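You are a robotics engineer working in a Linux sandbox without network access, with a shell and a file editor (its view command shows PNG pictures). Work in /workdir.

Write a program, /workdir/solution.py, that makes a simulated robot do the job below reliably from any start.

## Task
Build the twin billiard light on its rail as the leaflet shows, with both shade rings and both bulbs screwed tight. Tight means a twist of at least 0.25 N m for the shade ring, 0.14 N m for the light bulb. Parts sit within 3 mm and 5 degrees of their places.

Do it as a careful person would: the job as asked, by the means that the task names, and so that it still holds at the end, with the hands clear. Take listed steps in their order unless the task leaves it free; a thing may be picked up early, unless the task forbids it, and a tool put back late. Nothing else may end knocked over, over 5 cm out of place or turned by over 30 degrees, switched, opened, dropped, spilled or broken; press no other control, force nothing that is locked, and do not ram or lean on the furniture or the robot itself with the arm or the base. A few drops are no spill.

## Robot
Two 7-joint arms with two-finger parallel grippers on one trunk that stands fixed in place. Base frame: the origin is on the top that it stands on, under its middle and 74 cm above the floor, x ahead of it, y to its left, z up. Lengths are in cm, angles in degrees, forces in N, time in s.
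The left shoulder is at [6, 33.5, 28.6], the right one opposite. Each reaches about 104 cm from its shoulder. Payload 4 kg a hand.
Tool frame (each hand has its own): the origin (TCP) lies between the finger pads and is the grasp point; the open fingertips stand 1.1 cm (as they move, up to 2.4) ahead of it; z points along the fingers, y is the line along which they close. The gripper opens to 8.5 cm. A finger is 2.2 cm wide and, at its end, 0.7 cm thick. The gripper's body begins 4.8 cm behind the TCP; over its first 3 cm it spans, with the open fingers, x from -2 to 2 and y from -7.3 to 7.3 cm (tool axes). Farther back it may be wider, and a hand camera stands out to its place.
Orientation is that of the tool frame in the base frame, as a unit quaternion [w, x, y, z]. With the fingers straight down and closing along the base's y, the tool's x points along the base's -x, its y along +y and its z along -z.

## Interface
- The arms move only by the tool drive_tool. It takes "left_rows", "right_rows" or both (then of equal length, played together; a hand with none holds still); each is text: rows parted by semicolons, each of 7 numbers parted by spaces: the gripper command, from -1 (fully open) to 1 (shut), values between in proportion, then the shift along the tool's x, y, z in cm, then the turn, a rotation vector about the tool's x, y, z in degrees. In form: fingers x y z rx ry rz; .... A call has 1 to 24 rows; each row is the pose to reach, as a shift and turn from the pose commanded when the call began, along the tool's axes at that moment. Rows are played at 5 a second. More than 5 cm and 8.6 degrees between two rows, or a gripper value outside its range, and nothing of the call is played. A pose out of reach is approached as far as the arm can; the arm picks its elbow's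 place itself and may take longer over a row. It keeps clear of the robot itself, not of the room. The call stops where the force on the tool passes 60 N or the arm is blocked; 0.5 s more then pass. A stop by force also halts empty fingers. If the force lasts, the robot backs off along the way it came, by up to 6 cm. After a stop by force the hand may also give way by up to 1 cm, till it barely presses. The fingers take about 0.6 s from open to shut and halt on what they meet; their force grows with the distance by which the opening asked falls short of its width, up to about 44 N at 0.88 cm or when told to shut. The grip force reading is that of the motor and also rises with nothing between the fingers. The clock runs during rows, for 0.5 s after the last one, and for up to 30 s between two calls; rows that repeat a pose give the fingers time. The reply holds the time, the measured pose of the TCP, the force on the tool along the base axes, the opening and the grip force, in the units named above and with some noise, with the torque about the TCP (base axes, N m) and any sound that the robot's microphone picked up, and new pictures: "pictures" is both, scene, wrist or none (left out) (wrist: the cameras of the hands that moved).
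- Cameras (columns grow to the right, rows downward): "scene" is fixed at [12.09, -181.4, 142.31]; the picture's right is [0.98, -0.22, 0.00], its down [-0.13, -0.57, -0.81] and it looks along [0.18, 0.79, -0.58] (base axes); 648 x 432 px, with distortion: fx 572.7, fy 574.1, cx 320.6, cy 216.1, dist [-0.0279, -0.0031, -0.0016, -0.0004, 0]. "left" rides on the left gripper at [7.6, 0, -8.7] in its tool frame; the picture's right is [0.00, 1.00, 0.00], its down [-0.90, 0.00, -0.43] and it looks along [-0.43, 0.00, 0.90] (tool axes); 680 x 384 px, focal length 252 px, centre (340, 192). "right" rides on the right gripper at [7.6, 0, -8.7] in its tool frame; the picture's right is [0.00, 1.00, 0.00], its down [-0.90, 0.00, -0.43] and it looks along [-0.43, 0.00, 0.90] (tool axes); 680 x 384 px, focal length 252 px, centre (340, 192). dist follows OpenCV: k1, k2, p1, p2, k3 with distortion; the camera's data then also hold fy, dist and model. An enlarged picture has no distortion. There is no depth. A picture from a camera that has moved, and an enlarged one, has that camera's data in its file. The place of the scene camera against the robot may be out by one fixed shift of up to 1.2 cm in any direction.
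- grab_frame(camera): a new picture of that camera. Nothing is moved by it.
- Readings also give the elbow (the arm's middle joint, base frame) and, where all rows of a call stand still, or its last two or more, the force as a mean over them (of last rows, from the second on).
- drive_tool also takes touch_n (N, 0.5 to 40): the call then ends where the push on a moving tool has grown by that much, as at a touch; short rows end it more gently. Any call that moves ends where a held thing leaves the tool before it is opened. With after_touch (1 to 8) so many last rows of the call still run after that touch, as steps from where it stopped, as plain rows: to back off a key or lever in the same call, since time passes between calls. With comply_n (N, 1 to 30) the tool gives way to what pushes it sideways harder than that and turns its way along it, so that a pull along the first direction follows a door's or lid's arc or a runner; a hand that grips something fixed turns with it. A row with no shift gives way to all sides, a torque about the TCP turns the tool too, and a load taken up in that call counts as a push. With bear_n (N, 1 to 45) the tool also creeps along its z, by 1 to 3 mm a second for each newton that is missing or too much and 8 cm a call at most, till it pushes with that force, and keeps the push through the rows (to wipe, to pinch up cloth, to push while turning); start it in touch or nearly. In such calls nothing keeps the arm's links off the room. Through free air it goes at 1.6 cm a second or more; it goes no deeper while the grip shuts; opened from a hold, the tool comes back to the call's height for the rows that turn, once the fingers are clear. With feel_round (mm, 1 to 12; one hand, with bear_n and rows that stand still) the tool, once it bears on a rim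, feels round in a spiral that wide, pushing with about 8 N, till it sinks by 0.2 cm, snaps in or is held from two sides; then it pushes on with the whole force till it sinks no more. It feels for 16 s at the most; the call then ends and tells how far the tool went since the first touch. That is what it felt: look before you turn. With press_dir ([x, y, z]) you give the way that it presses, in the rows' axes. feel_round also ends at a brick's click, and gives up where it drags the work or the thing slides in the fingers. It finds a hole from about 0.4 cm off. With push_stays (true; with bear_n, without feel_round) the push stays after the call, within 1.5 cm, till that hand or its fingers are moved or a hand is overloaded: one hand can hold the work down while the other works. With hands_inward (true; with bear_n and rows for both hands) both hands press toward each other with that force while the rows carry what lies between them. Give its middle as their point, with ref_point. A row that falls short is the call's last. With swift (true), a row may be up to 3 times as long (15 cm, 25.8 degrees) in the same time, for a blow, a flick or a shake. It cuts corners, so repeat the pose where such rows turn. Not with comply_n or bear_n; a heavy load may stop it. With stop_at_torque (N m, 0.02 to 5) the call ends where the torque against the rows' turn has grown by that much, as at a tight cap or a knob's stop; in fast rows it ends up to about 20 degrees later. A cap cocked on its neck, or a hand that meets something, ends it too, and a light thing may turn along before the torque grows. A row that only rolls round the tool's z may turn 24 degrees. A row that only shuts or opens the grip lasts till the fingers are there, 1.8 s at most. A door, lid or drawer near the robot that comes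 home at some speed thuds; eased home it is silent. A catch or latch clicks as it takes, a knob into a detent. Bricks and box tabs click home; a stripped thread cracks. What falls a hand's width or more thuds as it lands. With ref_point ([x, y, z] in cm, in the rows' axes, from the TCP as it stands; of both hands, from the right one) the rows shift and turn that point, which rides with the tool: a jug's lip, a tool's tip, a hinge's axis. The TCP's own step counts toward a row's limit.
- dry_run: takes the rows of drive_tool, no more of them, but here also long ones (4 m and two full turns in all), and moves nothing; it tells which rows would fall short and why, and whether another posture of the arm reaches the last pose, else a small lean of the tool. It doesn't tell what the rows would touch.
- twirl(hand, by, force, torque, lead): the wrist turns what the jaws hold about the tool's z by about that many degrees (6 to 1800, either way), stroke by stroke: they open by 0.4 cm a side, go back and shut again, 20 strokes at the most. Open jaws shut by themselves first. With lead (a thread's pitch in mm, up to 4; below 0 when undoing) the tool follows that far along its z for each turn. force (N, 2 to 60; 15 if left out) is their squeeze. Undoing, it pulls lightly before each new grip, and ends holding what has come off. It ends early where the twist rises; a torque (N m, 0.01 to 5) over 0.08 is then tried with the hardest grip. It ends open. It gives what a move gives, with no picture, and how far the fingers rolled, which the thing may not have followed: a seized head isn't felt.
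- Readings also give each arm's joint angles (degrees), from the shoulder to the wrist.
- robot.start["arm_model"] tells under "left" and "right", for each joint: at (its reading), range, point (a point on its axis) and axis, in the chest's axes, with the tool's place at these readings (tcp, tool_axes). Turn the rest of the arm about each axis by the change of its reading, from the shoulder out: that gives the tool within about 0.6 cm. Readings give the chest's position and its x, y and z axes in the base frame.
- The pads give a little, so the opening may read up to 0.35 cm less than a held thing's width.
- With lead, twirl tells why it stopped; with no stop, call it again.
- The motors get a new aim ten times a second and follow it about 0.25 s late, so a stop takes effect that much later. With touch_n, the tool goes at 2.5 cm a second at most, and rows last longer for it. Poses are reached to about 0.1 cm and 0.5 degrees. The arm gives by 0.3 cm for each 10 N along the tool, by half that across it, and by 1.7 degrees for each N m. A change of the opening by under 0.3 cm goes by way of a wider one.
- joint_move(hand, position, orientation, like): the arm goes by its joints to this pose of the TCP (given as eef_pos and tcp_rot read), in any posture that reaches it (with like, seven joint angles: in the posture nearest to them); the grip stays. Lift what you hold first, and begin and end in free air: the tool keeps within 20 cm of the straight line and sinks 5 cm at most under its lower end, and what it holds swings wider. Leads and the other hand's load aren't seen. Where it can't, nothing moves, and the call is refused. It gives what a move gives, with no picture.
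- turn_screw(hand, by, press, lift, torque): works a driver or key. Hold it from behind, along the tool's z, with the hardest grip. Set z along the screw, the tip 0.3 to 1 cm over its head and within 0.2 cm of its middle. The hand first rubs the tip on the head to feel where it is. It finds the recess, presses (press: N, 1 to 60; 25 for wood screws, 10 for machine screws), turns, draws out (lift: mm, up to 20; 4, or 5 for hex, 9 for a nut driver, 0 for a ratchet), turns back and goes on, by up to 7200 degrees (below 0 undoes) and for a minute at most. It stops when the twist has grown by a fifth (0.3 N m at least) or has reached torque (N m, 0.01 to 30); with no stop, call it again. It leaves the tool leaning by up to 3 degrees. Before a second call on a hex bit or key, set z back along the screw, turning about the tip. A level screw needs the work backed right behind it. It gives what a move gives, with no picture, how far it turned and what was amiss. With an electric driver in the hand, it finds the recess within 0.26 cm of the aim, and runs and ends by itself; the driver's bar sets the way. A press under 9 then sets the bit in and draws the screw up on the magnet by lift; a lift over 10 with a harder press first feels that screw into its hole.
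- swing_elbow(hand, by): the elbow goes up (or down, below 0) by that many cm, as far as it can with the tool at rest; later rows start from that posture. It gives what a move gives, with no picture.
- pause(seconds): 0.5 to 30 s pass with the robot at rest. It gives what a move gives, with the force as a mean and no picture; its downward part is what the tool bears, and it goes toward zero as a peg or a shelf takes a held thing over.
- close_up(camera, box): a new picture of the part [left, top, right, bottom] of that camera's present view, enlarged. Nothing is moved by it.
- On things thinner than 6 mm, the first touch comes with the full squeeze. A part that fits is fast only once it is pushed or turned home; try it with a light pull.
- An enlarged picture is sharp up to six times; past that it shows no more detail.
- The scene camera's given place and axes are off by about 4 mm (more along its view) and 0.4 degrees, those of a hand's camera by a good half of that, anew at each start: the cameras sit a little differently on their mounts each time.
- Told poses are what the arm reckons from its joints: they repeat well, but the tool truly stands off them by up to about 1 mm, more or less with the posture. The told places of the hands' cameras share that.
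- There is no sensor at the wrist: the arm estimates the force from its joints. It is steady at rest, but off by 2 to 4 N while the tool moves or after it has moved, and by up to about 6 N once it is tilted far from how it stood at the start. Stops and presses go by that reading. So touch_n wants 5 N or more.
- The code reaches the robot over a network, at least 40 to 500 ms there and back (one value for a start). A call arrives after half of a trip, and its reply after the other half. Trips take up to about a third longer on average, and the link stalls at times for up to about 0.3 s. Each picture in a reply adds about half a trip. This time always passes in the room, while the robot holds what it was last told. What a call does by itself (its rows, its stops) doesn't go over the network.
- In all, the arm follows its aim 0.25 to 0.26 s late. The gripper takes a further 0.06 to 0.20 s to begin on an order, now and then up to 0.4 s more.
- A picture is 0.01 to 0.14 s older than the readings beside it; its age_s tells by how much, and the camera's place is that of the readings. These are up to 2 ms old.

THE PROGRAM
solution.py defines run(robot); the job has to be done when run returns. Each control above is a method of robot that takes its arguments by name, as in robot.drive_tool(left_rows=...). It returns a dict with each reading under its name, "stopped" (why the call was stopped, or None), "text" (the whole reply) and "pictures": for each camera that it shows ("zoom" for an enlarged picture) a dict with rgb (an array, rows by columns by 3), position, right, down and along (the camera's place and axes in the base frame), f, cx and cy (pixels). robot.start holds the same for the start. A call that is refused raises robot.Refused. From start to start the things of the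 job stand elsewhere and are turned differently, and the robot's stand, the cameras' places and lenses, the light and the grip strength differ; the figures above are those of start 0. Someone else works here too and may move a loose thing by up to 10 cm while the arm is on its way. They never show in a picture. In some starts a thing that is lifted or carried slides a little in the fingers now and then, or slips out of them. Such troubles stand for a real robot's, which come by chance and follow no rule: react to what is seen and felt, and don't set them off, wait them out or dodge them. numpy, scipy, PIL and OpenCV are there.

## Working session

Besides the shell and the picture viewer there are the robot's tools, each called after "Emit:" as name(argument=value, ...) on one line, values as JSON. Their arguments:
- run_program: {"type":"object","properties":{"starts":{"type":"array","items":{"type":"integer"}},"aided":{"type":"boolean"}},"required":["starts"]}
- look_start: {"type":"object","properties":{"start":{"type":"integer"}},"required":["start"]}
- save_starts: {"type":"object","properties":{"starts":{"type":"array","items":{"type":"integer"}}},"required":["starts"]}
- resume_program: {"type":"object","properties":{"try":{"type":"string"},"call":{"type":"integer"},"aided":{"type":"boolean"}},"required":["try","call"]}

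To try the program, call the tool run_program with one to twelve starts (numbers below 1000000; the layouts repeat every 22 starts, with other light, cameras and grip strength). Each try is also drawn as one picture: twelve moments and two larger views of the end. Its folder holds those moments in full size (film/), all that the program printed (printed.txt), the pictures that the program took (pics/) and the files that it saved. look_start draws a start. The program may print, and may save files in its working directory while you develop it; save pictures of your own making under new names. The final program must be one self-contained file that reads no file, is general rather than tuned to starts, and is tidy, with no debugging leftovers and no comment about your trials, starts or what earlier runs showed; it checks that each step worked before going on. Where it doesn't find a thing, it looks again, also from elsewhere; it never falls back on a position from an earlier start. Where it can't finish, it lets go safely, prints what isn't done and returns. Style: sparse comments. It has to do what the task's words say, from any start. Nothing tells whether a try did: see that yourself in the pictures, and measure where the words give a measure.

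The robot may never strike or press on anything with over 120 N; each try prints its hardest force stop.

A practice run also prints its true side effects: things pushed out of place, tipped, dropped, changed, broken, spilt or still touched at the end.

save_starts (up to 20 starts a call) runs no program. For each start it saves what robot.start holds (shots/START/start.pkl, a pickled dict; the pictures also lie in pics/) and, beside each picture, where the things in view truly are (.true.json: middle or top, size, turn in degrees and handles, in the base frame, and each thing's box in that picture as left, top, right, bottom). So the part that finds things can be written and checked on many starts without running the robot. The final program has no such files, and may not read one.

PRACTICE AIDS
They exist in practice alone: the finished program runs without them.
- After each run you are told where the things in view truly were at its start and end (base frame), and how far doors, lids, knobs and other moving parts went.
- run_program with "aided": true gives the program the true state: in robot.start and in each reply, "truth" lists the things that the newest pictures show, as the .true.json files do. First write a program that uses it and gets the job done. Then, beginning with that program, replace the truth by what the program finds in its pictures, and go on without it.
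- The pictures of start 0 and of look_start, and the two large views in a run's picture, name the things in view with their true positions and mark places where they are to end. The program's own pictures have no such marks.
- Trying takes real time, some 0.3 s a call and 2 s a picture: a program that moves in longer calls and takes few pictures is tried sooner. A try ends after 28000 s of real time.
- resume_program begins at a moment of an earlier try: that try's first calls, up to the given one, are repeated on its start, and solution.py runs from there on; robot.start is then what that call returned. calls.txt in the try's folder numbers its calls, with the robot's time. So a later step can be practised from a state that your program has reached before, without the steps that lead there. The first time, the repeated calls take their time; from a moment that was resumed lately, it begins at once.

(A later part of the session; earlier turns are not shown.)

```bash
cd /workdir && cat src/a_geo.py src/c_view.py
```

```text
"""Builds the twin billiard light: collars, gaskets, shades, washers, rings, bulbs."""
from collections import namedtuple
from dataclasses import dataclass, field
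from functools import cached_property
from itertools import combinations, product

import cv2
import numpy as np
from numpy.linalg import norm
from scipy.optimize import least_squares
from scipy.spatial.transform import Rotation

UP = np.array([0.0, 0.0, 1.0])
FLAT = np.array([1.0, 1.0, 0.0])
BOARD_TOP, RAIL_TOP, SOCKET_TOP = 1.7, 4.7, 10.7
SOCKET_SPACING = 25.0
SHADE_FLOOR = 5.5
GLOBE_HEIGHT = 5.55
GRID = 0.5
GOOD_MATCH = 0.55

# stock and seat: height of the underside as laid out and when fitted
Shape = namedtuple("Shape", "radius bore height stock seat")
SHAPES = {
    "collar": Shape(2.9, 2.17, 3.8, 1.7, 4.7),
    "gasket": Shape(2.9, 2.05, 0.5, 4.1, 8.5),
    "shade": Shape(10.1, 2.1, 6.0, 1.7, 9.0),
    "washer": Shape(2.9, 2.05, 0.3, 4.1, 9.2),
    "ring": Shape(2.7, 2.08, 1.4, 1.7, 9.5),
    "bulb": Shape(2.25, 0.0, 7.8, 2.1, 8.3),
    "socket": Shape(2.0, 1.36, 6.0, 4.7, 4.7),
    "holder": Shape(2.4, 0.0, 2.6, 1.7, 1.7),
}
ORDER = ("collar", "gasket", "shade", "washer", "ring", "bulb")
REVERSIBLE = ("collar", "gasket", "washer", "ring")
Thread = namedtuple("Thread", "start lead torque")
THREADS = {"ring": Thread(10.5, 2.5, 0.42), "bulb": Thread(9.35, 3.6, 0.28)}
# Height that a part's underside is lowered to, and under which it may be let go.
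INSERTION = {"collar": (4.6, 9.5), "gasket": (10.55, 11.1), "shade": (8.9, 10.2), "washer": (9.9, 10.45),
             "ring": (10.3, 10.8), "bulb": (9.1, 9.9)}
# Rounds of overviews: arm, bearing and distance from its shoulder, lean.
SURVEYS = ([(1, -10, 72, 20), (1, -30, 55, 20), (0, 0, 33, 0), (0, 25, 55, 20), (0, 45, 45, 10)],
           [(0, -15, 55, 20), (0, 30, 72, 20), (1, -45, 45, 10), (1, -25, 65, 10), (1, 10, 55, 20)],
           [(1, -15, 45, 25), (1, -45, 65, 20), (0, 15, 40, 10), (0, 50, 60, 20), (0, 5, 65, 20)])
# Yaw, lean and the socket's place in the tool frame.
CALIBRATION_POSES = ((0, 20, (2, 6, 14)), (-45, 0, (3, -6, 14)), (-90, 0, (0, 0, 5)), (0, 20, (0, 0, 5)),
                     (45, 0, (5, 4, 5)), (90, 0, (0, 0, 5)), (90, 0, (0, 0, 14)))


@dataclass(eq=False)
class Thing:
    kind: str
    foot: np.ndarray
    axis: np.ndarray = field(default_factory=UP.copy)

    @property
    def shape(self):
        return SHAPES[self.kind]

    @property
    def middle(self):
        return self.at(GLOBE_HEIGHT if self.kind == "bulb" else self.shape.height / 2)

    def at(self, height):
        return self.foot + height * self.axis

    def circle(self, radius, height, count):
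        a = unit(np.cross(self.axis, [0.6, 0.8, 0.0]))
        t = np.linspace(0, 2 * np.pi, count, endpoint=False)[:, None]
        return self.at(height) + radius * (np.cos(t) * a + np.sin(t) * np.cross(self.axis, a))

    def outline(self, margin=0.0):
        radius, height = self.shape.radius, self.shape.height
        profile = {"shade": [(2.1, 0), (SHADE_FLOOR, 0), (7.8, 3), (radius, height)],
                   "bulb": [(0.5, 0), (1.3, 0.5), (1.3, 3.7), (radius, GLOBE_HEIGHT), (1.2, 7.45)],
                   "socket": [(radius, height - 1), (radius, height)]}.get(self.kind, [(radius, 0), (radius, height)])
        return np.vstack([self.circle(r + margin, h, 32 if r > 5 else 16) for r, h in profile])

    def move_to(self, other):
        self.foot, self.axis = other.foot, other.axis
        if self.kind in REVERSIBLE and self.axis[2] < 0:
            self.foot, self.axis = self.at(self.shape.height), -self.axis

    def distance(self, points):
        h = (points - self.foot) @ self.axis
        r = np.sqrt(np.maximum(((points - self.foot) ** 2).sum(-1) - h ** 2, 0))
        radius, height = self.shape.radius, self.shape.height
        if self.kind == "shade":
            flare = radius - SHADE_FLOOR
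            s = np.clip(((r - SHADE_FLOOR) * flare + h * height) / (flare ** 2 + height ** 2), 0, 1)
            wall = np.hypot(r - SHADE_FLOOR - s * flare, h - s * height)
            return np.minimum(wall, np.hypot(np.maximum(r - SHADE_FLOOR, 0), h)) - 0.2
        if self.kind == "bulb":
            return np.minimum(np.hypot(r, h - GLOBE_HEIGHT) - radius, np.maximum.reduce([r - 1.3, h - 4, -h]))
        return np.maximum.reduce([r - radius, h - height, -h])


class Trouble(Exception):
    """A step went wrong and may be tried anew."""


class Lost(Exception):
    """The job can't be finished."""


def unit(v):
    v = np.asarray(v, float)
    return v / np.maximum(norm(v, axis=-1, keepdims=True), 1e-12)


def from_rotvec(v):
    return Rotation.from_rotvec(v, degrees=True).as_matrix()


def rotvec(R):
    return Rotation.from_matrix(R).as_rotvec(degrees=True)


def turn(axis, degrees):
    return from_rotvec(unit(axis) * degrees)


def tilt(axis):
    return float(np.degrees(np.arccos(np.clip(axis[2], -1, 1))))


def righting(axis):
    return turn(np.cross(axis, UP), tilt(axis))


def apart(a, b):
    return float(norm((a - b) * FLAT))


def heading(degrees):
    return np.array([np.cos(np.radians(degrees)), np.sin(np.radians(degrees)), 0.0])


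def bearing(v):
    return float(np.degrees(np.arctan2(v[1], v[0])))


def level(p, z):
    return np.array([p[0], p[1], z])


def grid(centre, radius):
    steps = np.arange(-radius, radius + GRID, GRID)
    return np.stack([*np.meshgrid(steps, steps, indexing="ij"), np.zeros((len(steps),) * 2)], -1) + centre * FLAT


def tool_axes(yaw, lean=0.0):
    """Fingers down, camera on the side `yaw`; `lean` swings the fingertips to that side."""
    x = heading(yaw)
    return np.column_stack([x, np.cross(-UP, x), -UP]) @ turn([0, 1, 0], lean)


class Kinematics:
    def __init__(self, start, side):
        model = start["arm_model"][side]
        origin, axes = np.array(start["chest position"]), np.array(start["chest axes"])
        self.at = np.array(model["at"])
        self.low, self.high = np.array(model["range"]).T
        self.points = origin + np.array(model["point"]) @ axes
        self.axes = np.array(model["axis"]) @ axes
        self.tcp = origin + np.array(model["tcp"]) @ axes
        self.tool = (np.array(model["tool_axes"]) @ axes).T
        self.shoulder = self.points[1]
        self.roll_sense = np.sign(self.axes[6] @ self.tool[:, 2])

    def forward(self, q):
        R, t, points, axes = np.eye(3), np.zeros(3), [], []
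        for point, axis, step in zip(self.points, self.axes, from_rotvec(self.axes * (q - self.at)[:, None])):
            points.append(R @ point + t)
            axes.append(R @ axis)
            t = t + R @ (point - step @ point)
            R = R @ step
        return R @ self.tcp + t, R @ self.tool, np.array(points), np.array(axes)

    def solve(self, p, R):
        """Joint angles with the elbow on top, or None out of reach."""
        wrist = p - 31 * R[:, 2] - self.shoulder
        q = np.array([bearing(wrist) * np.sign(self.axes[0, 2]), 30, 0, 80, 0, 70, 0.0])
        free = [0, 1, 3, 4, 5, 6]
        for _ in range(30):
            tcp, tool, points, axes = self.forward(q)
            miss = np.r_[p - tcp, 30 * np.radians(rotvec(R @ tool.T))]
            if norm(miss) < 0.02:
                q = (q + 180) % 360 - 180
                return q if np.all((q > self.low + 1) & (q < self.high - 1)) else None
            J = np.hstack([np.cross(axes, tcp - points), 30 * axes]).T[:, free]
            step = np.degrees(np.linalg.solve(J.T @ J + 0.5 * np.eye(6), J.T @ miss))
            q[free] += step * min(1.0, 25 / np.abs(step).max())
            q[3] = max(q[3], 3.0)
        return None

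    def strain(self, p, R):
        """Cost of a pose: a low elbow, a folded or stretched arm and a wound wrist count."""
        q = self.solve(p, R)
        if q is None:
            return np.inf
        excess = np.array([(q[1] - 58) / 5, (q[3] - 138) / 4, (35 - q[3]) / 8, (abs(q[5]) - 100) / 6,
                           (20 - abs(q[5])) / 8, (abs(q[4]) - 90) / 20, (abs(q[6]) - 100) / 25])
        return float(np.sum(np.maximum(excess, 0) ** 2) + abs(q[6]) / 150)


# Circular edges as (radius, height, seen): all round, on the near wall, or through the bore.
EDGES = {
    "collar": [(2.91, 3.8, "all"), (2.18, 3.8, "all"), (2.06, 3.68, "all"), (2.91, 0.05, "wall"), (2.05, 0.1, "bore")],
    "gasket": [(2.89, 0.5, "all"), (2.05, 0.5, "all"), (2.89, 0.0, "wall"), (2.05, 0.0, "bore")],
    "shade": [(10.12, 5.85, "all"), (9.72, 5.85, "all"), (5.5, 0.22, "bore"), (2.03, 0.22, "bore")],
    "washer": [(2.9, 0.3, "all"), (2.05, 0.3, "all"), (2.9, 0.0, "wall"), (2.05, 0.0, "bore")],
    "ring": [(2.66, 1.4, "all"), (2.13, 1.4, "all"), (2.03, 1.28, "all"), (2.66, 0.0, "wall"), (2.04, 0.1, "bore")],
    "bulb": [(1.3, 0.5, "wall"), (1.3, 2.3, "wall")],
    "socket": [(1.36, 5.8, "all"), (1.51, 6.0, "all"), (1.85, 6.0, "all"), (2.0, 5.85, "all")],
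}
FLANKS = {"collar": (2.9, 0.3, 3.5), "bulb": (1.3, 0.6, 3.2)}
FACES = {"shade": (9.2, 5.6), "socket": (0.9, 5.8)}
DIRECTIONS = 12


def ramp(x, low, high):
    return np.clip((x - low) / (high - low), 0, 1)


def dot(a, b):
    return np.einsum("...i,...i", a, b)[..., None]


class View:
    def __init__(self, picture, mount):
        self.picture = picture
        axes = np.column_stack([picture["right"], picture["down"], picture["along"]])
        self.eye = np.asarray(picture["position"]) + axes @ mount[:3]
        self.axes = axes @ from_rotvec(mount[3:])
        self.f = picture["f"]
        self.middle = np.array([picture["cx"], picture["cy"]]) - 0.5
        self.clear = np.zeros(picture["rgb"].shape[:2], np.uint8)
        self.clear[2:-2, 2:-2] = 1
        self.maps = {}

    def project(self, points):
        d = (points - self.eye) @ self.axes
        return self.middle + self.f * d[..., :2] / np.maximum(d[..., 2:], 0.5)

    def pixels(self, uv):
        u, v = np.moveaxis(np.rint(uv).astype(int), -1, 0)
        return np.clip(v, 0, self.clear.shape[0] - 1), np.clip(u, 0, self.clear.shape[1] - 1)

    def patch(self, points):
        hull = cv2.convexHull(np.rint(self.project(points)).astype(np.int32))
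        return cv2.fillConvexPoly(np.zeros_like(self.clear), hull, 1)

    def hide(self, points):
        self.clear *= 1 - self.patch(points)

    def show_only(self, points):
        self.clear *= self.patch(points)

    @cached_property
    def channels(self):
        """Logarithms of the brightness, of red over green and of green over blue."""
        grain = float(np.clip(self.f / 500, 0.7, 1.5))
        log = np.log(cv2.GaussianBlur(np.asarray(self.picture["rgb"], np.float32), (0, 0), grain) + 8)
        return np.dstack([log.mean(2), log[..., 0] - log[..., 1], log[..., 1] - log[..., 2]])

    def colour(self, kind):
        if kind not in self.maps:
            light, red, yellow = np.moveaxis(self.channels, -1, 0)
            if kind == "gasket":
                match = ramp(red - yellow, 0.1, 0.35)
            elif kind == "washer":
                match = ramp(yellow - red, 0.28, 0.45) * ramp(red, 0.42, 0.32)
            elif kind == "socket":
                match = ramp(yellow + red, 0.65, 1.0) * ramp(yellow - red, -0.1, 0.1)
            else:
                match = ramp(yellow + red, 0.5, 0.33) * ramp(light, 3.9, 4.3)
            self.maps[kind] = match
        return self.maps[kind]

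    def edges(self, slack):
        """How clearly an edge runs in each direction within `slack` pixels of each pixel."""
        slack = min((0, 1, 2, 3, 5, 7, 10, 14, 20), key=lambda s: abs(s - slack))
        if 0 not in self.maps:
            gx, gy = (cv2.Sobel(self.channels, cv2.CV_32F, i, 1 - i, scale=1 / 8) for i in (1, 0))
            a, b = (gy * gy - gx * gx).sum(2), -2 * (gx * gy).sum(2)
            strength, angle = np.sqrt(np.hypot(a, b)), np.arctan2(b, a) / 2
            crest = (strength / np.maximum(cv2.dilate(strength, np.ones((3, 3))), 1e-6)) ** 2
            strength = crest * strength ** 2 / (strength ** 2 + max(0.008, 3 * np.percentile(strength, 30)) ** 2)
            steps = np.arange(DIRECTIONS, dtype=np.float32) * np.float32(np.pi / DIRECTIONS)
            self.maps[0] = (255 * strength * np.square(np.cos(angle - steps[:, None, None])) ** 5).astype(np.uint8)
        if slack not in self.maps:
            disc = cv2.getStructuringElement(cv2.MORPH_ELLIPSE, (2 * slack + 1,) * 2)
            self.maps[slack] = np.array([cv2.blur(cv2.dilate(m, disc), (slack + 1 | 1,) * 2) for m in self.maps[0]])
        return self.maps[slack]


def contours(kind, feet, axes, eye, count):
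    """For many poses: outline points, their tangents, whether they show, and points on the face."""
    shape = SHAPES[kind]
    feet, axes = feet[:, None], axes[:, None]
    if kind in REVERSIBLE:
        under = dot(eye - feet, axes) < shape.height / 2
        feet, axes = feet + under * shape.height * axes, np.where(under, -axes, axes)
    rise = dot(eye - feet, axes)
    u = unit(eye - feet - rise * axes)
    v, away = np.cross(axes, u), dot(eye - feet, u)
    phi = ((np.arange(count) + 0.5) * 2 * np.pi / count)[:, None]
    out, along = np.cos(phi) * u + np.sin(phi) * v, np.cos(phi) * v - np.sin(phi) * u
    pieces = []
    for radius, height, seen in EDGES[kind]:
        shows = np.ones_like(out[..., :1], bool)
        if seen == "wall":
            shows = away * np.cos(phi) > radius
        elif seen == "bore":
            share = (shape.height - height) / np.maximum(rise - height, 0.01)
            mouth = shape.radius - 0.5 if kind == "shade" else radius
            shows = norm((1 - share) * radius * out + share * away * u, axis=-1, keepdims=True) < mouth
        pieces.append((feet + height * axes + radius * out, along, shows))
    if kind in FLANKS:
        radius, low, high = FLANKS[kind]
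        cosine = np.minimum(radius / np.maximum(away, 0.01), 1)
        for side in (-1, 1):
            points = feet + np.linspace(low, high, count // 5)[:, None] * axes
            points = points + radius * (cosine * u + side * np.sqrt(1 - cosine ** 2) * v)
            pieces.append((points, axes + 0 * points, cosine + 0 * points[..., :1] < 1))
    points, tangents, shows = (np.concatenate(x, 1) for x in zip(*pieces))
    if kind != "bulb":
        radius, height = FACES.get(kind, ((shape.radius + shape.bore) / 2, shape.height))
        return points, tangents, shows[..., 0], feet + height * axes + radius * out
    globe = feet + GLOBE_HEIGHT * axes
    shows &= norm(np.cross(unit(points - eye), globe - eye), axis=-1, keepdims=True) > shape.radius
    sight, sine = unit(eye - globe), np.minimum(shape.radius / norm(eye - globe, axis=-1, keepdims=True), 1)
    middle = globe + shape.radius * sine * sight
    disc = shape.radius * np.sqrt(1 - sine ** 2) * (np.cos(phi) * np.cross(v, sight) + np.sin(phi) * v)
    off_neck = (abs(dot(disc, v)) > 1.3) | (dot(disc, axes) > -0.5)
    return (np.concatenate([points, middle + disc], 1), np.concatenate([tangents, np.cross(sight, disc)], 1),
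            np.concatenate([shows, off_neck], 1)[..., 0], middle + 0.7 * disc)


def rate(kind, feet, axes, view, slack, count=16):
    """For many poses: the share of the outline found within `slack` cm, and the weight of that evidence."""
    edges = view.edges(slack * view.f / max(6.0, np.median((feet - view.eye) @ view.axes[:, 2])))
    results = []
    for i in range(0, len(feet), 500):
        points, tangents, shows, face = contours(kind, feet[i:i + 500], axes[i:i + 500], view.eye, count)
        uv = view.project(points)
        d = view.project(points + 0.01 * tangents) - uv
        direction = np.rint(np.arctan2(d[..., 1], d[..., 0]) * DIRECTIONS / np.pi).astype(int) % DIRECTIONS
        at, on_face = view.pixels(uv), view.pixels(view.project(face))
        seen, face_seen = shows * view.clear[at], view.clear[on_face]
        colour = (view.colour(kind)[on_face] * face_seen).sum(1) / np.maximum(face_seen.sum(1), 1)
        found = (edges[(direction, *at)] * seen).sum(1) / 255 * ramp(colour, -0.1, 0.8)
        results.append([found / np.maximum(seen.sum(1), 0.6 * shows.sum(1)),
                        (found - 0.3 * seen.sum(1)) / shows.shape[1]])
    return np.hstack(results)


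def match(thing, view, slack=0.08):
    return rate(thing.kind, thing.foot[None], thing.axis[None], view, max(slack, 25 / view.f), 56)[0, 0]


def evidence(thing, view):
    return rate(thing.kind, thing.foot[None], thing.axis[None], view, 0.04, 56)[1, 0]


def refine(thing, views, shift, lift=0.0, lean=0.0, rounds=12):
    """The best pose within about `shift` cm sideways, `lift` cm up or down and `lean` degrees, and its match."""
    random = np.random.default_rng(0)
    pivot = {"bulb": GLOBE_HEIGHT, "shade": 0.0}.get(thing.kind, thing.shape.height)
    sideways = (thing.circle(1, 0, 4) - thing.foot)[:2]
    spread = np.array([shift, shift, lift, np.radians(lean), np.radians(lean)]) * 0.6

    def poses(x):
        axes = unit(thing.axis + (x * spread)[:, 3:] @ sideways)
        return thing.at(pivot) + (x * spread)[:, :3] - pivot * axes, axes

    best, scatter = np.zeros((1, 5)), np.eye(5)
    for i, slack in enumerate(np.geomspace(np.clip(shift / 3, 0.08, 0.3), 0.015, rounds)):
        count = (200 + 200 * bool(lift) + 200 * bool(lean)) * (int(4 + lean) if i == 0 else 1)
        x = np.vstack([best, random.choice(best, count) + random.multivariate_normal(np.zeros(5), scatter, count)])
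        merit = np.mean([rate(thing.kind, *poses(x), v, slack, 24 if i < rounds / 2 else 56)[1] for v in views], 0)
        best = x[np.argsort(0.0015 * (x ** 2).sum(1) - merit)[:24]]
        scatter = 0.7 * np.cov(best.T) + 0.15 * scatter
    feet, axes = poses(best[:6].mean(0, keepdims=True))
    found = Thing(thing.kind, feet[0], axes[0])
    return found, float(np.mean([match(found, v) for v in views]))


def detect(kind, feet, axes, views, count, lift=0.0, lean=0.0):
    """The likeliest of many poses, refined, with their matches in the two views that show them best."""
    shape = SHAPES[kind]
    middles = feet + axes * (0.7 if kind in ("bulb", "socket") else 0.5) * shape.height
    scores = np.zeros((len(views), len(feet)))
    for view, score in zip(views, scores):
        size = int(3 * shape.radius * view.f / np.percentile(norm(middles - view.eye, axis=1), 20)) | 1
        at = view.pixels(view.project(middles))
        likely = (cv2.blur(view.colour(kind), (size, size))[at] > 0.02) & (view.clear[at] > 0)
        if likely.any():
            score[likely] = rate(kind, feet[likely], axes[likely], view, 0.3, 32 if kind == "shade" else 16)[0]
    merit, results = np.sort(scores, 0)[-2:].mean(0), []
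    for _ in range(count):
        i = merit.argmax()
        if merit[i] < 0.2:
            break
        best_views = [views[k] for k in np.argsort(scores[:, i])[-2:]]
        results.append(refine(Thing(kind, feet[i], axes[i]), best_views, 0.6, lift, lean, rounds=7))
        merit[(norm(middles - middles[i], axis=1) < 0.6 * shape.radius) & (axes @ axes[i] > 0.75)] = 0
    return sorted(results, key=lambda r: -r[1])
```

```bash
cd /workdir && cat src/d_arm.py src/spy.py
```

```text
def finger_reach(opening):
    return float(np.interp(opening, [2.2, 4.4, 5.8, 7.0, 8.5], [2.42, 2.22, 2.0, 1.68, 1.1]))


def hand_points(opening):
    """Points on the outside of the fingers, the gripper, its camera and the wrist (tool frame)."""
    half, tip = opening / 2, finger_reach(opening)
    outline = [(1.1, half, tip), (1.1, half + 0.7, tip), (1.1, half + 1.0, tip - 2), (1.4, half + 2.2, tip - 4),
               (2.0, half / 2 + 4.4, tip - 5.5), (2.0, half / 4 + 6.3, -6.0), (2.0, 6.8, -9.0), (3.0, 2.0, -5.5)]
    points = [(i * x, j * y, z) for x, y, z in outline for i in (-1, 1) for j in (-1, 1)]
    points += [(x, y, z) for x, z in ((6.0, -8.5), (10.0, -7.5), (11.0, -11.0)) for y in (-4.5, 0, 4.5)]
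    points += [level(4.6 * heading(a), -z) for a in range(0, 360, 45) for z in range(9, 34, 4)]
    return np.array(points)


def hide_hand(view, p, R, gap):
    half, tip = gap / 2, finger_reach(gap)
    pad = [(1.15, half, tip), (1.15, half + 0.8, tip), (1.15, half, tip - 4), (1.4, half + 1.5, tip - 3)]
    link = [(1.4, half, tip - 3), (1.6, half + 2.4, tip - 3.5), (2.0, half + 3.5, tip - 6), (2.0, 1.0, -6.0)]
    for side in (-1, 1):
        for piece in (pad, link):
            view.hide(p + np.array([(i * x, side * y, z) for x, y, z in piece for i in (-1, 1)]) @ R.T)
    view.hide(p + np.array([(x, y, -4.8) for x in (-9, 2) for y in (-9, 9)]) @ R.T)


class Arm:
    def __init__(self, robot, side):
        self.robot, self.side = robot, side
        self.kin = Kinematics(robot.start, side)
        self.take(robot.start)
        self.opening = 8.5
        self.mount = np.zeros(6)
        picture = self.picture()
        self.lens = dict(picture, position=(picture["position"] - self.p) @ self.R,
                         **{k: picture[k] @ self.R for k in ("right", "down", "along")})

    def take(self, reply):
        def reading(name):
            return np.array(reply[f"{self.side}_{name}"], float)
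        self.p, self.q, self.elbow = reading("eef_pos"), reading("joint angles"), reading("elbow")
        self.R = Rotation.from_quat(np.roll(reading("tcp_rot"), -1)).as_matrix()
        self.gap, self.squeeze = float(reading("finger_gap")), float(reading("finger_force"))
        return reply["stopped"]

    def outward(self, p):
        return bearing(p - self.kin.shoulder)

    def may_face(self, p, R):
        """False where the camera would have to point back at the arm."""
        return R[:, 1] @ heading(self.outward(p) - 90) > -0.55

    def rest_pose(self):
        yaw = 12 if self.side == "left" else -12
        return level(self.kin.shoulder + 42 * heading(yaw), 38), tool_axes(yaw)

    def play(self, rows, **options):
        fingers = np.clip(1 - self.opening / 4.25, -1, 1)
        text = ";".join(" ".join(f"{v:.4f}" for v in (fingers, *row)) for row in rows)
        return self.take(self.robot.drive_tool(**{self.side + "_rows": text}, **options))

    def fingers(self, opening):
        self.opening = opening
        self.play([np.zeros(6)])

    def go(self, *poses, step=4.0, rest=0, **options):
        """Straight lines through the poses; returns why it stopped short, or None."""
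        path, p0, R0 = [], self.p, self.R
        for p, R in poses:
            swing = rotvec(R0.T @ R)
            n = max(1, int(np.ceil(max(norm(p - p0) / step, norm(swing) / 7))))
            path += [(p0 + (p - p0) * s, R0 @ from_rotvec(swing * s)) for s in np.arange(1, n + 1) / n]
            p0, R0 = p, R
        path += path[-1:] * rest
        for i in range(0, len(path), 24):
            leg = path[i:i + 24]
            stopped = self.play([np.r_[(p - self.p) @ self.R, rotvec(self.R.T @ R)] for p, R in leg], **options)
            if stopped or norm(self.p - leg[-1][0]) > 0.9 or norm(rotvec(self.R.T @ leg[-1][1])) > 1.5:
                return stopped or "it fell short"
        return None

    def move(self, *poses, **options):
        stopped = self.go(*poses, **options)
        if stopped:
            raise Trouble(f"the {self.side} arm stopped: {stopped}")

    def settle(self, p, R):
        for _ in range(3):
            self.move((p, R), step=1.5, rest=1)
            if norm(self.p - p) < 0.04:
                break

    def touch(self, p, R, step=0.5, force=9):
        """Feels its way to the pose; true if it met something first."""
        return bool(self.go((p, R), step=step, touch_n=force))

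    def reposture(self, p, R):
        orientation = np.roll(Rotation.from_matrix(R).as_quat(), 1)
        self.take(self.robot.joint_move(hand=self.side, position=p.tolist(), orientation=orientation.tolist(),
                                        like=self.kin.solve(p, R).tolist()))

    def raise_elbow(self):
        q = self.kin.solve(self.p, self.R)
        sag = 0 if q is None else self.kin.forward(q)[2][3, 2] - self.elbow[2]
        if sag > 1.5:
            self.take(self.robot.swing_elbow(hand=self.side, by=float(sag)))

    def picture(self):
        return self.robot.grab_frame(camera=self.side)["pictures"][self.side]

    def look(self, points=None):
        """A new view from the hand, enlarged round the points if some are given."""
        size = np.array(self.lens["rgb"].shape[1::-1])
        low, high = 0 * size, size
        if points is not None:
            camera = dict(self.lens, position=self.p + self.R @ self.lens["position"],
                          **{k: self.R @ self.lens[k] for k in ("right", "down", "along")})
            uv = View(camera, self.mount).project(points)
            low, high = np.clip(uv.min(0), 0, size), np.clip(uv.max(0), 0, size)
        if np.all((high - low > 20) & (high - low < 0.9 * size)):
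            box = [int(v) for v in (*low, *high)]
            view = View(self.robot.close_up(camera=self.side, box=box)["pictures"]["zoom"], self.mount)
        else:
            view = View(self.picture(), self.mount)
        hide_hand(view, self.p, self.R, self.gap)
        NOTE("look", self, None, view)
        return view

    def calibrate(self, sightings):
        """Fits the camera's mount to (view, point) sightings of one point at a known height; returns that point."""
        marks = [(view.picture, (point - view.eye) @ view.axes) for view, point in sightings]

        def misses(x):
            result = [x[:3] / 0.3, x[3:6] / 0.25, [(x[8] - SOCKET_TOP) / 0.04]]
            for picture, seen in marks:
                view = View(picture, x[:6])
                miss = (x[6:] - view.eye) @ view.axes - seen
                result.append((miss - 0.75 * (miss @ unit(seen)) * unit(seen)) / 0.025)
            return np.concatenate(result)

        x = least_squares(misses, np.r_[self.mount, sightings[0][1]], loss="soft_l1", f_scale=2.0).x
        LOG("calibrated", self.side, x, np.abs(misses(x)[7:]).max().round(1))
        self.mount = x[:6]
        return x[6:]


class Bench:
    """What stands where."""

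    def __init__(self, sockets, parts):
        self.sockets, self.parts = sockets, parts
        spots = [t.foot for t in parts if t.foot[2] > BOARD_TOP + 0.3]
        a, b = (t.foot for t in parts if t.kind == "bulb")
        spots += [(a + b) / 2] if apart(a, b) < 10 else []
        self.holders = [Thing("holder", level(spot, BOARD_TOP)) for spot in spots]
        self.front = np.mean([t.foot for t in parts], 0)

    def rail(self):
        """The rail's middle, its direction and the direction from it to the row of parts."""
        a, b = (s.foot for s in self.sockets)
        middle, along = (a + b) / 2 * FLAT, unit((b - a) * FLAT)
        across = np.cross(along, UP)
        return middle, along, across * np.sign(across @ (self.front - middle))

    def on_rail_axes(self, points):
        middle, along, across = self.rail()
        return (points - middle) @ along, (points - middle) @ across, points[..., 2]

    def ground(self, points):
        u, v, _ = self.on_rail_axes(points)
        return BOARD_TOP * ((abs(u) < 46.3) & (abs(v - 5.4) < 16.8))

    def distance(self, points, without=()):
        u, v, z = self.on_rail_axes(points)
        rail = np.maximum.reduce([abs(u) - 22, abs(v) - 3.6, z - RAIL_TOP])
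        leaflet = np.maximum(0.93 * (v + 12 + 0.4 * z), z - 27)
        d = np.minimum(rail, leaflet)
        low, high = points.reshape(-1, 3).min(0), points.reshape(-1, 3).max(0)
        for thing in self.sockets + self.parts + self.holders:
            if thing not in without and norm(np.clip(thing.middle, low, high) - thing.middle) < thing.shape.radius + 9:
                d = np.minimum(d, thing.distance(points))
        return d

    def stack(self, socket):
        return [t for t in self.parts if apart(t.foot, socket.foot) < 0.6 and t.foot[2] < SOCKET_TOP]

    def shift_socket(self, socket, found):
        shift = (found.foot - socket.foot) * FLAT
        for thing in self.stack(socket) + [socket]:
            thing.foot = thing.foot + shift

    def level_off(self, part):
        """Takes a part that is seen nearly flat on the table, board or rail as lying just so."""
        for height in (0.0, BOARD_TOP, RAIL_TOP, part.shape.stock):
            if tilt(part.axis) < (3 if part.kind == "shade" else 8) and abs(part.foot[2] - height) < 0.3:
                part.move_to(Thing(part.kind, level(part.middle, height)))

    def resting_poses(self, part, centre, radius):
        """Feet and axes in which a fallen part may lie round a place."""
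        cells = grid(centre, radius + 11)
        heights = np.arange(0, 16, 0.4)
        solid = self.distance(cells[:, :, None] + heights[:, None] * UP, [part]) < 0.1
        relief = np.maximum((solid * heights).max(2), self.ground(cells))
        rows, columns = np.nonzero((norm(cells - centre * FLAT, axis=2) < radius) & (self.on_rail_axes(cells)[1] > -16))
        feet, axes = [], []
        for lean in {"shade": range(0, 41, 8), "bulb": (0, 20, 40, 60, 80, 100, 120)}.get(part.kind, range(0, 91, 15)):
            steps = 40 if part.kind == "shade" else 18
            for yaw in np.linspace(0, 360, 1 + int(steps * np.sin(np.radians(lean))), endpoint=False):
                model = Thing(part.kind, np.zeros(3), turn(heading(yaw), lean) @ UP)
                points = model.outline(-0.15) - model.middle
                i, j = np.rint(points[:, :2].T / GRID).astype(int)
                spots = cells[rows, columns]
                low = self.ground(spots + points[points[:, 2].argmin()]) - points[:, 2].min()
                perched = (relief[rows[:, None] + i, columns[:, None] + j] - points[:, 2]).max(1)
                middles = np.vstack([spots + np.outer(low, UP), (spots + np.outer(perched, UP))[perched > low + 0.5]])
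                feet.append(middles - model.middle)
                axes.append(model.axis + 0 * middles)
        return np.vstack(feet), np.vstack(axes)

    def has_room_for(self, found, part):
        """False for a pose that only mirrors something else on the bench."""
        others = [t for t in self.parts if t is not part]
        if any(norm(t.middle - found.middle) < (1.0 if t.kind == part.kind else 0.2) for t in others):
            return False
        return all(t.distance(found.outline(-0.4)).min() > -0.6 for t in others + self.sockets)


import pickle, time
np.set_printoptions(precision=2, suppress=True, linewidth=200)
_LOG = open('log.txt', 'w')
NAMES = {'ribbed lamp collar': 'collar', 'shade gasket': 'gasket', 'lamp shade': 'shade', 'brass washer': 'washer', 'shade ring': 'ring', 'light bulb': 'bulb'}
def LOG(*a):
    print(*a, file=_LOG, flush=True)
class Spy:
    def __init__(s, robot):
        s.r = robot; s.start = robot.start; s.Refused = robot.Refused; s.n = 0; s.truth = robot.start.get('truth') or []; s.notes = []; s.old = set(); s.job = None
    def __getattr__(s, name):
        f = getattr(s.r, name)
        def call(**k):
            s.n += 1
            try: r = f(**k)
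            except s.Refused as e:
                LOG(s.n, name, 'REFUSED', e); raise
            s.truth = r.get('truth') or []
            side = k.get('hand') or ('left' if 'left_rows' in k else 'right' if 'right_rows' in k else None)
            new = []
            for t in s.truth:
                key = (NAMES.get(t['name'], t['name'][-6:]), tuple(t['centre']), t.get('tilt'))
                if key not in s.old: s.old.add(key); new.append(key)
            if side:
                p = np.array(r[side + '_eef_pos']); R = Rotation.from_quat(np.roll(r[side + '_tcp_rot'], -1)).as_matrix()
                rel = [f"IN {(np.array(c) - p) @ R}" for n, c, _ in new if s.job and s.job.hold and n == s.job.hold.part.kind and norm(np.array(c) - p) < 14]
                LOG(f"  {s.n} t{r['clock']:.0f} {name[:5]} {side[0]}", p, 'q', np.round(r[side + '_joint angles']).astype(int), 'F', np.round(r[side + '_contact_force']).astype(int), 'g', r[side + '_finger_gap'], r[side + '_finger_force'], r.get('fingers rolled', ''), ('STOP ' + r['stopped']) if r['stopped'] else '', *[l for l in r['text'].split('\n') if 'sound' in l], *new[:3], *rel)
            elif new: LOG(f"  {s.n} {name[:5]}", *new)
            return r
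        return call
def true_things(kind):
    out = []
    for t in SPY.truth:
        if NAMES.get(t['name']) == kind: out.append((np.array(t['centre'], float), t.get('tilt', 0)))
        if kind == 'socket' and t['name'] == 'light rail':
            out += [(level(np.array(t['centre']) + s * 12.5 * heading(t['yaw']), 7.7), 0) for s in (-1, 1)]
    return out
def ERR(thing):
    T = true_things(thing.kind); c = thing.at(thing.shape.height / 2)
    if not T: return ''
    t, tl = min(T, key=lambda t: norm(t[0] - c))
    return f'ERR {c - t} tilt {tilt(thing.axis):.0f}/{tl}' if norm(c - t) < 1 else f'TRUE {t} tilt {tl}'
def _state(self):
    b = self.bench
    if not b or self.todo[0][1] is None: return None
    T = b.sockets + b.parts + b.holders
    return dict(things=[(t.kind, t.foot.tolist(), t.axis.tolist()) for t in T], front=b.front.tolist(), todo=[(T.index(p), T.index(s)) for p, s in self.todo], arm=self.arms.index(self.arm),
        arms=[dict(mount=a.mount.tolist(), opening=float(a.opening)) for a in self.arms])
def NOTE(tag, arm, thing, view, **more):
    import sys
    f = sys._getframe(2)
    SPY.notes.append(dict(tag=tag, by=f.f_code.co_name, n=SPY.n, side=arm.side, p=arm.p, R=arm.R, gap=arm.gap, mount=arm.mount.copy(), state=_state(SPY.job),
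        pic=view and {k: v for k, v in view.picture.items() if k != 'rgb'}, truth=SPY.truth, **more))
    pickle.dump(SPY.notes, open('notes.pkl', 'wb'))
_fit = Job.fit
_states = {}
def _fit2(self, part, socket):
    _states[SPY.n] = _state(self)
    pickle.dump(_states, open('states.pkl', 'wb'))
    LOG('FIT', SPY.n, part.kind, self.bench.sockets.index(socket))
    return _fit(self, part, socket)
Job.fit = _fit2
def _resume(self):
    T = [Thing(k, np.array(f), np.array(a)) for k, f, a in STATE['things']]
    self.bench = b = Bench(T[:2], T[2:14]); b.holders = T[14:]; b.front = np.array(STATE['front'])
    self.todo = [(T[i], T[j]) for i, j in STATE['todo']][:STATE['count']]; self.arm = self.arms[STATE['arm']]
    for a, d in zip(self.arms, STATE['arms']):
        for k, v in d.items(): setattr(a, k, np.array(v) if isinstance(v, list) else v)
    SPY.n += STATE['n']
_run = run
_init = Job.__init__
def _init2(self, robot):
    _init(self, robot); SPY.job = self
Job.__init__ = _init2
def run(robot):
    global SPY
    SPY = Spy(robot)
    _run(SPY)
```

```bash
cd /workdir && sed -n 1,330p src/e_job.py
```

```text
# relay: the part can't go on the socket in this grip and is first laid on the board
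Grasp = namedtuple("Grasp", "p R entry width relay cost")
Pinch = namedtuple("Pinch", "height depth offset width relay cost")
PINCHES = {
    "collar": [Pinch(3.0, 1.3, 0, 5.8, False, 0), Pinch(1.9, 0.9, 0, 5.8, False, 1)],
    "gasket": [Pinch(0.45, 0.4, side, 1.1, False, 0) for side in (-2.4, 2.4)]
              + [Pinch(0.25, 0.8, side, 1.1, True, 0) for side in (-2.4, 2.4)] + [Pinch(0.25, 2.3, 0, 5.8, True, 8)],
    "washer": [Pinch(0.15, 0.6, 0, 5.8, False, 0), Pinch(0.28, 0.25, 0, 5.8, False, 3)]
              + [Pinch(0.15, 0.7, side, 0.9, True, 6) for side in (-2.4, 2.4)],
    "ring": [Pinch(1.1, 0.85, 0, 5.4, False, 0), Pinch(1.2, 0.5, 0, 5.4, False, 3)]
            + [Pinch(1.1, 0.8, side, 0.9, True, 6) for side in (-2.25, 2.25)],
    "bulb": [Pinch(GLOBE_HEIGHT, 1.7, 0, 4.5, False, 0), Pinch(GLOBE_HEIGHT, 0.8, 0, 4.5, False, 3)],
}


def opening_for(width):
    return 3.0 if width < 0.5 else width + 1.1


def pinch_pose(pinch, yaw, lean):
    """Pose at which the pads meet an upright part at the origin, their lowest corner `depth` under the contact."""
    R, side = tool_axes(yaw, lean), (1 if lean >= 0 else -1)
    slope = np.tan(np.radians(max(abs(lean), 0.01)))
    ahead = (min(pinch.depth / slope, 2.2 * np.hypot(1, slope) - pinch.depth * slope) - pinch.depth * slope) / 2
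    corner = (pinch.height - pinch.depth) * UP + pinch.offset * R[:, 1] - side * ahead * heading(yaw)
    return corner - R @ [-1.1 * side, 0, finger_reach(pinch.width)], R


def grasps(part):
    frames = [(part.foot, righting(part.axis).T)]
    if part.kind == "shade":
        for yaw in range(0, 360, 10):
            for side in (90, -90):
                foot, Q = frames[0]
                R = Q @ turn(heading(yaw + 90), 37.5) @ tool_axes(yaw + side)
                yield Grasp(foot + Q @ level(9.0 * heading(yaw), 4.75), R, -4.5 * R[:, 2], 0.27, False, 0.0)
        return
    if tilt(part.axis) > 55 and part.kind in REVERSIBLE:
        frames.append((part.at(part.shape.height), righting(-part.axis).T))
    if tilt(part.axis) > 30 and part.kind == "bulb":
        frames.append((part.middle - GLOBE_HEIGHT * UP, np.eye(3)))
    for (foot, Q), pinch, yaw, lean in product(frames, PINCHES[part.kind], range(0, 360, 15), range(-45, 61, 5)):
        p, R = pinch_pose(pinch, yaw + bearing(part.axis), lean)
        p, R = foot + Q @ p, Q @ R
        if tilt(-R[:, 2]) < 62 and abs(R[:, 1] @ part.axis) < 0.45:
            cost = pinch.cost + abs(lean) / (25 * min(pinch.depth, 0.8)) + tilt(-R[:, 2]) / 20
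            yield Grasp(p, R, -3 * R[:, 2], pinch.width, pinch.relay, cost)
            if tilt(-R[:, 2]) > 25:
                yield Grasp(p, R, 3 * UP - 8 * unit(R[:, 2] * FLAT), pinch.width, pinch.relay or bool(pinch.offset),
                            cost + (2 if not pinch.offset else 99))


def arch(heights):
    """The lowest path without dips that stays over these heights."""
    top = np.array(heights)
    for i, j in combinations(range(len(top)), 2):
        top[i:j + 1] = np.maximum(top[i:j + 1], np.linspace(top[i], top[j], j - i + 1))
    return top


class Hold:
    """A part in a hand."""

    def __init__(self, arm, part, grasp):
        self.arm, self.part, self.grasp = arm, part, grasp
        self.fix()

    def fix(self):
        self.foot, self.axis = (self.part.foot - self.arm.p) @ self.arm.R, self.part.axis @ self.arm.R

    def follow(self):
        self.part.foot, self.part.axis = self.arm.p + self.arm.R @ self.foot, self.arm.R @ self.axis
        return self.part

    def is_firm(self):
        squashed = self.part.kind == "gasket" and self.grasp.width > 3
        return (0.3 if squashed or self.grasp.width < 2 else 0.85) < self.arm.gap / self.grasp.width


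class Job:
    def __init__(self, robot):
        self.robot = robot
        self.arms = [Arm(robot, side) for side in ("right", "left")]
        self.bench = None
        self.hold = None
        self.todo = [(Thing(kind, np.zeros(3)), None) for kind in ORDER for _ in range(2)]

    # Moving about

    def fitter(self, socket):
        return self.arms[self.bench.sockets.index(socket)]

    def park(self):
        self.travel(*self.arm.rest_pose())

    def use(self, arm):
        if arm is not self.arm:
            self.park()
            self.arm = arm
        return arm

    def travel(self, p, R):
        """Takes the working hand to a pose in an arch that clears everything on the way."""
        arm = self.arm
        q = arm.kin.solve(p, R)
        if q is None:
            raise Trouble(f"a pose is out of the {arm.side} arm's reach")
        # The wrist can't turn without end, so it sets which way round the hand goes.
        swing = arm.kin.roll_sense * (arm.q[6] - q[6]) + arm.outward(p) - arm.outward(arm.p)
        swing += rotvec(turn(UP, -swing) @ R @ arm.R.T)[2]
        remainder = rotvec(arm.R.T @ turn(UP, -swing) @ R)
        shares = np.linspace(0, 1, 2 + int(max(apart(p, arm.p) / 2.5, abs(swing) / 6, norm(remainder) / 6)))
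        way = arm.p + np.outer(shares, p - arm.p)
        axes = [turn(UP, s * swing) @ arm.R @ from_rotvec(s * remainder) for s in shares]
        if self.bench:
            body, without = hand_points(max(arm.gap, arm.opening)), []
            if self.hold:
                body, without = np.vstack([body, (self.hold.follow().outline() - arm.p) @ arm.R]), [self.hold.part]
            rises = np.arange(0, 26, 0.5)
            for at, there, s in zip(way, axes, shares):
                room = self.bench.distance(at + body @ there.T + rises[:, None, None] * UP, without).min(1)
                at[2] += np.max(rises[room < (1.2 if 0 < s < 1 else 0.2)] + 0.5, initial=0)
            way[:, 2] = arch(way[:, 2])
        arm.move(*zip(way, axes), (p, R), step=2.8 if self.hold else 4.2)
        arm.raise_elbow()

    # Choosing poses

    def crowding(self, p, R, opening, entry, without):
        """Cost of how near things are to the hand at a pose and on its way out."""
        way = np.array([entry * s for s in (0, 0.3, 0.6)] + [entry + z * UP for z in np.arange(0, 12, 1.5)])
        body = hand_points(opening)
        points = p + body @ R.T + way[:, None]
        over_ground = points[0, :, 2] - self.bench.ground(points[0])
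        room = min(self.bench.distance(points, without).min(),
                   np.where(body[:, 2] > 1, 20 * over_ground + 2, over_ground).min())
        return max(0.0, 2.0 - room) ** 2 + 30 * max(0.0, 0.3 - room) + 200 * max(0.0, -room)

    def placing(self, arm, part, grasp, target, without):
        """Cost and rotation of the best way to bring a part so held upright to a place."""
        best = (np.inf, None)
        for angle in sorted(range(-180, 180, 15), key=abs):
            T = turn(UP, angle) @ righting(part.axis)
            p, R, cost = target + T @ (grasp.p - part.foot), T @ grasp.R, abs(angle) / 300
            if cost < best[0] and arm.may_face(p, R):
                cost += self.crowding(p, R, opening_for(grasp.width), -3 * R[:, 2], [part] + without)
                if cost < min(best[0], 50) and (cost := cost + arm.kin.strain(p, R)) < best[0]:
                    best = (cost, T)
        return best

    def seating(self, arm, part, grasp, socket):
        stack = [t for t in self.bench.stack(socket) if t.kind != "shade"]
        return self.placing(arm, part, grasp, level(socket.foot, part.shape.seat + 1), stack + [socket])

    def choose(self, part, socket):
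        """The arm and grasp that suit both the part as it lies and its socket."""
        best = (80.0, None, None)
        for grasp in sorted(grasps(part), key=lambda g: g.cost + 10 * g.relay):
            cost = grasp.cost + 10 * grasp.relay
            if cost >= best[0]:
                break
            cost += self.crowding(grasp.p, grasp.R, opening_for(grasp.width), grasp.entry, [part])
            for arm in self.arms:
                total = cost + (0 if arm is self.fitter(socket) else 6)
                if total >= best[0] or not arm.may_face(grasp.p, grasp.R):
                    continue
                total += max(arm.kin.strain(grasp.p + s * (grasp.entry + 7 * UP), grasp.R) for s in (0, 1))
                if total >= best[0]:
                    continue
                onward = 0 if grasp.relay else self.seating(arm, part, grasp, socket)[0]
                if total + min(onward, 25) < best[0]:
                    best = (total + min(onward, 25), arm, grasp._replace(relay=grasp.relay or onward > 25))
        if best[1] is None:
            raise Trouble(f"the {part.kind} lies where no hand can take it")
        LOG("choose", part.kind, best[1].side, round(best[0], 1), best[2].p, "yaw", round(bearing(best[2].R[:, 0])), "z", best[2].R[:, 2], best[2].width, best[2].relay, best[1].kin.solve(best[2].p, best[2].R).round())
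        return best[1:]

    def vantages(self, target):
        """Poses from which the working hand sees a place from well different sides."""
        arm, options = self.arm, []
        for yaw, lean in product(range(-90, 91, 30), (-35, -20, 10, 30, 50)):
            R = tool_axes(arm.outward(target) + yaw, lean)
            p = target - R @ [3, 0, 19]
            cost = self.crowding(p, R, 8.5, UP, [])
            if cost < 1 and arm.kin.strain(p, R) < 3:
                options.append((p, R))
        across, chosen = self.bench.rail()[2], []
        for way in (-UP, -UP - turn(UP, 45) @ across, -UP - turn(UP, -45) @ across, -UP + 0.6 * across):
            if options:
                chosen.append(options.pop(int(np.argmax([R @ [-0.17, 0, 1] @ way for _, R in options]))))
        return chosen

    # Looking

    def survey(self):
        """Finds the sockets and both of each part, from more places if need be."""
        views, found = [], {}
        cells = grid(np.array([55.0, 0, 0]), 55).reshape(-1, 3)
        for stations in SURVEYS:
            for index, yaw, reach, lean in stations:
                arm = self.use(self.arms[index])
                self.travel(level(arm.kin.shoulder + reach * heading(yaw), 33), tool_axes(yaw, lean))
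                views.append(arm.look())
            for kind in [k for k in ("socket",) + ORDER if k not in found]:
                results = detect(kind, cells + SHAPES[kind].stock * UP, UP + 0 * cells, views, 6)
                LOG("survey", kind, [(t.foot[:2].round(1).tolist(), round(s, 2)) for t, s in results[:4]])
                taken = [t for pair in found.values() for t in pair]
                results = [(t, s) for t, s in results if s > 0.35 and all(apart(t.foot, o.foot) > 4 for o in taken)]
                pairs = [(s + z, a, b) for (a, s), (b, z) in combinations(results, 2) if apart(a.foot, b.foot) > 4
                         and (kind != "socket" or abs(apart(a.foot, b.foot) - SOCKET_SPACING) < 2)]
                if pairs:
                    found[kind] = sorted(max(pairs, key=lambda p: p[0])[1:], key=lambda t: t.foot[1])
            if len(found) > len(ORDER):
                return Bench(found.pop("socket"), [t for kind in ORDER for t in found[kind]])
        raise Trouble("not found: " + ", ".join(k for k in ("socket",) + ORDER if k not in found))

    def calibrate(self, socket):
        arm, sightings = self.use(self.fitter(socket)), []
        for yaw, lean, offset in CALIBRATION_POSES:
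            mouth = level(socket.foot, SOCKET_TOP)
            R = tool_axes(arm.outward(mouth) + yaw, lean)
            if arm.kin.strain(mouth - R @ offset, R) + self.crowding(mouth - R @ offset, R, 8.5, UP, []) < 8:
                self.travel(mouth - R @ offset, R)
                view = arm.look(socket.outline(1.5))
                found, score = refine(socket, [view], 1.2, 0.8)
                if score > GOOD_MATCH:
                    sightings.append((view, found.at(socket.shape.height)))
        if len(sightings) < 3:
            raise Trouble("a socket doesn't show from near by")
        socket.foot = level(arm.calibrate(sightings), RAIL_TOP)

    def confirm(self, part, shift):
        """Measures a resting part near where it is thought to be."""
        view = self.arm.look(part.outline(shift + 0.8))
        play = 0 if tilt(part.axis) < 0.01 else 1
        found, score = refine(part, [view], shift, 0.5 * play, 6 * play)
        LOG("confirm", part.kind, found.middle - part.middle, round(score, 2), ERR(found))
        if score > GOOD_MATCH:
            part.move_to(found)
        return score > GOOD_MATCH

    def glance(self, things):
        """Follows standing things that have been slid aside; returns those that are in sight."""
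        view, seen = self.arm.look(), []
        for thing in things:
            if match(thing, view, 0.3) > 0.5:
                seen.append(thing)
                continue
            cells = grid(thing.foot, 12).reshape(-1, 3) + thing.foot[2] * UP
            for found, score in detect(thing.kind, cells, thing.axis + 0 * cells, [view], 3):
                if score > 0.62 and self.bench.has_room_for(found, thing):
                    LOG("glance", thing.kind, thing.foot, found.foot, round(score, 2), ERR(found))
                    thing.move_to(found)
                    seen.append(thing)
                    break
        return seen

    def search(self, part):
        """Looks for a part in any pose, first where it was last and then all along the board."""
        middle, along, across = self.bench.rail()
        places = sorted((middle + u * along + v * across for u in (-36, -12, 12, 36) for v in (14, -2)),
                        key=lambda place: apart(place, part.foot))
        for place in [part.middle * FLAT] + places:
            arm = self.use(self.fitter(min(self.bench.sockets, key=lambda s: apart(s.foot, place))))
            arm.opening, views = 8.5, []
            for pose in self.vantages(place + 6 * UP):
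                self.travel(*pose)
                views.append(arm.look())
            NOTE("search", arm, part, None, count=len(views), place=place)
            results = detect(part.kind, *self.bench.resting_poses(part, place, 20), views, 10, 0.8, 12) if views else []
            LOG("search", part.kind, place, [(t.middle.round(1).tolist(), round(tilt(t.axis)), round(s, 2), self.bench.has_room_for(t, part)) for t, s in results[:4]], ERR(part))
            for found, score in results:
                if score > GOOD_MATCH and self.bench.has_room_for(found, part):
                    part.move_to(found)
                    self.bench.level_off(part)
                    return
        raise Lost(f"the {part.kind} is nowhere to be seen")

    def sight_socket(self, socket, through=None):
        view = self.arm.look(socket.outline(1.8))
        if through is not None:
            view.show_only(through)
        found, score = refine(socket, [view], 0.7)
        if score < GOOD_MATCH and through is None:
            cells = grid(socket.foot, 12).reshape(-1, 3) + RAIL_TOP * UP
            for rough, _ in detect("socket", cells, UP + 0 * cells, [self.arm.look()], 3)[:1]:
                found, score = refine(rough, [self.arm.look(rough.outline(1.8))], 0.7)
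        LOG("socket", found.foot - socket.foot, round(score, 2))
        if score > GOOD_MATCH:
            self.bench.shift_socket(socket, found)
        return score > GOOD_MATCH

    def sight_held(self):
        """Measures how the part sits in the fingers; returns how far that is from what was thought."""
        part = self.hold.follow()
        if not self.hold.is_firm():
            raise Trouble(f"the {part.kind} has left the fingers")
        view, before = self.arm.look(part.outline(1.5)), part.foot
        found, score = refine(part, [view], 0.5, 0.5, {"shade": 4, "collar": 2, "ring": 2}.get(part.kind, 0))
        slid, slid_score = refine(part, [view], 1.2, 1.2, 20)
        LOG("held", part.kind, found.foot - before, round(score, 2), round(tilt(found.axis), 1), "slid", slid.foot - before, round(slid_score, 2), round(tilt(slid.axis), 1), round(evidence(slid, view) - evidence(found, view), 3), ERR(found))
        if evidence(slid, view) > evidence(found, view) + 0.03:
            found, score = slid, slid_score
        if score < GOOD_MATCH:
            raise Trouble(f"the {part.kind} doesn't show in the fingers")
        part.foot, part.axis = found.foot, found.axis
        self.hold.fix()
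        return norm(part.foot - before)

    def inspect(self, part, socket, height):
        """Measures a part on its socket, where its underside should be at `height`."""
        arm = self.arm
        top = height + part.shape.height if part.kind in THREADS else SOCKET_TOP
        arm.opening = max(arm.opening, 3.0 if part.kind == "shade" else 6.5)
        self.travel(level(socket.foot, top + 4.5), tool_axes(arm.outward(socket.foot)))
        if part.kind != "bulb":
            self.sight_socket(socket)
        expected = Thing(part.kind, level(socket.foot, height))
        view = arm.look(expected.outline(2.0))
        if part.kind not in THREADS:
            view.hide(socket.circle(2.05, socket.shape.height - 0.1, 24))
        found, score = refine(expected, [view], 0.3, 0.4, 3 if part.kind in ("shade", "ring") else 0)
        expected.foot = level(socket.foot, max(height, SOCKET_TOP - 1))
        askew, askew_score = refine(expected, [view], 1.0, 1.5, 20)
        LOG("inspect", part.kind, found.foot - level(socket.foot, height), round(score, 2), "askew", askew.foot - level(socket.foot, height), round(tilt(askew.axis)), round(askew_score, 2), round(evidence(askew, view) - evidence(found, view), 3), ERR(found))
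        if evidence(askew, view) > evidence(found, view) + 0.05:
            found, score = askew, askew_score
```

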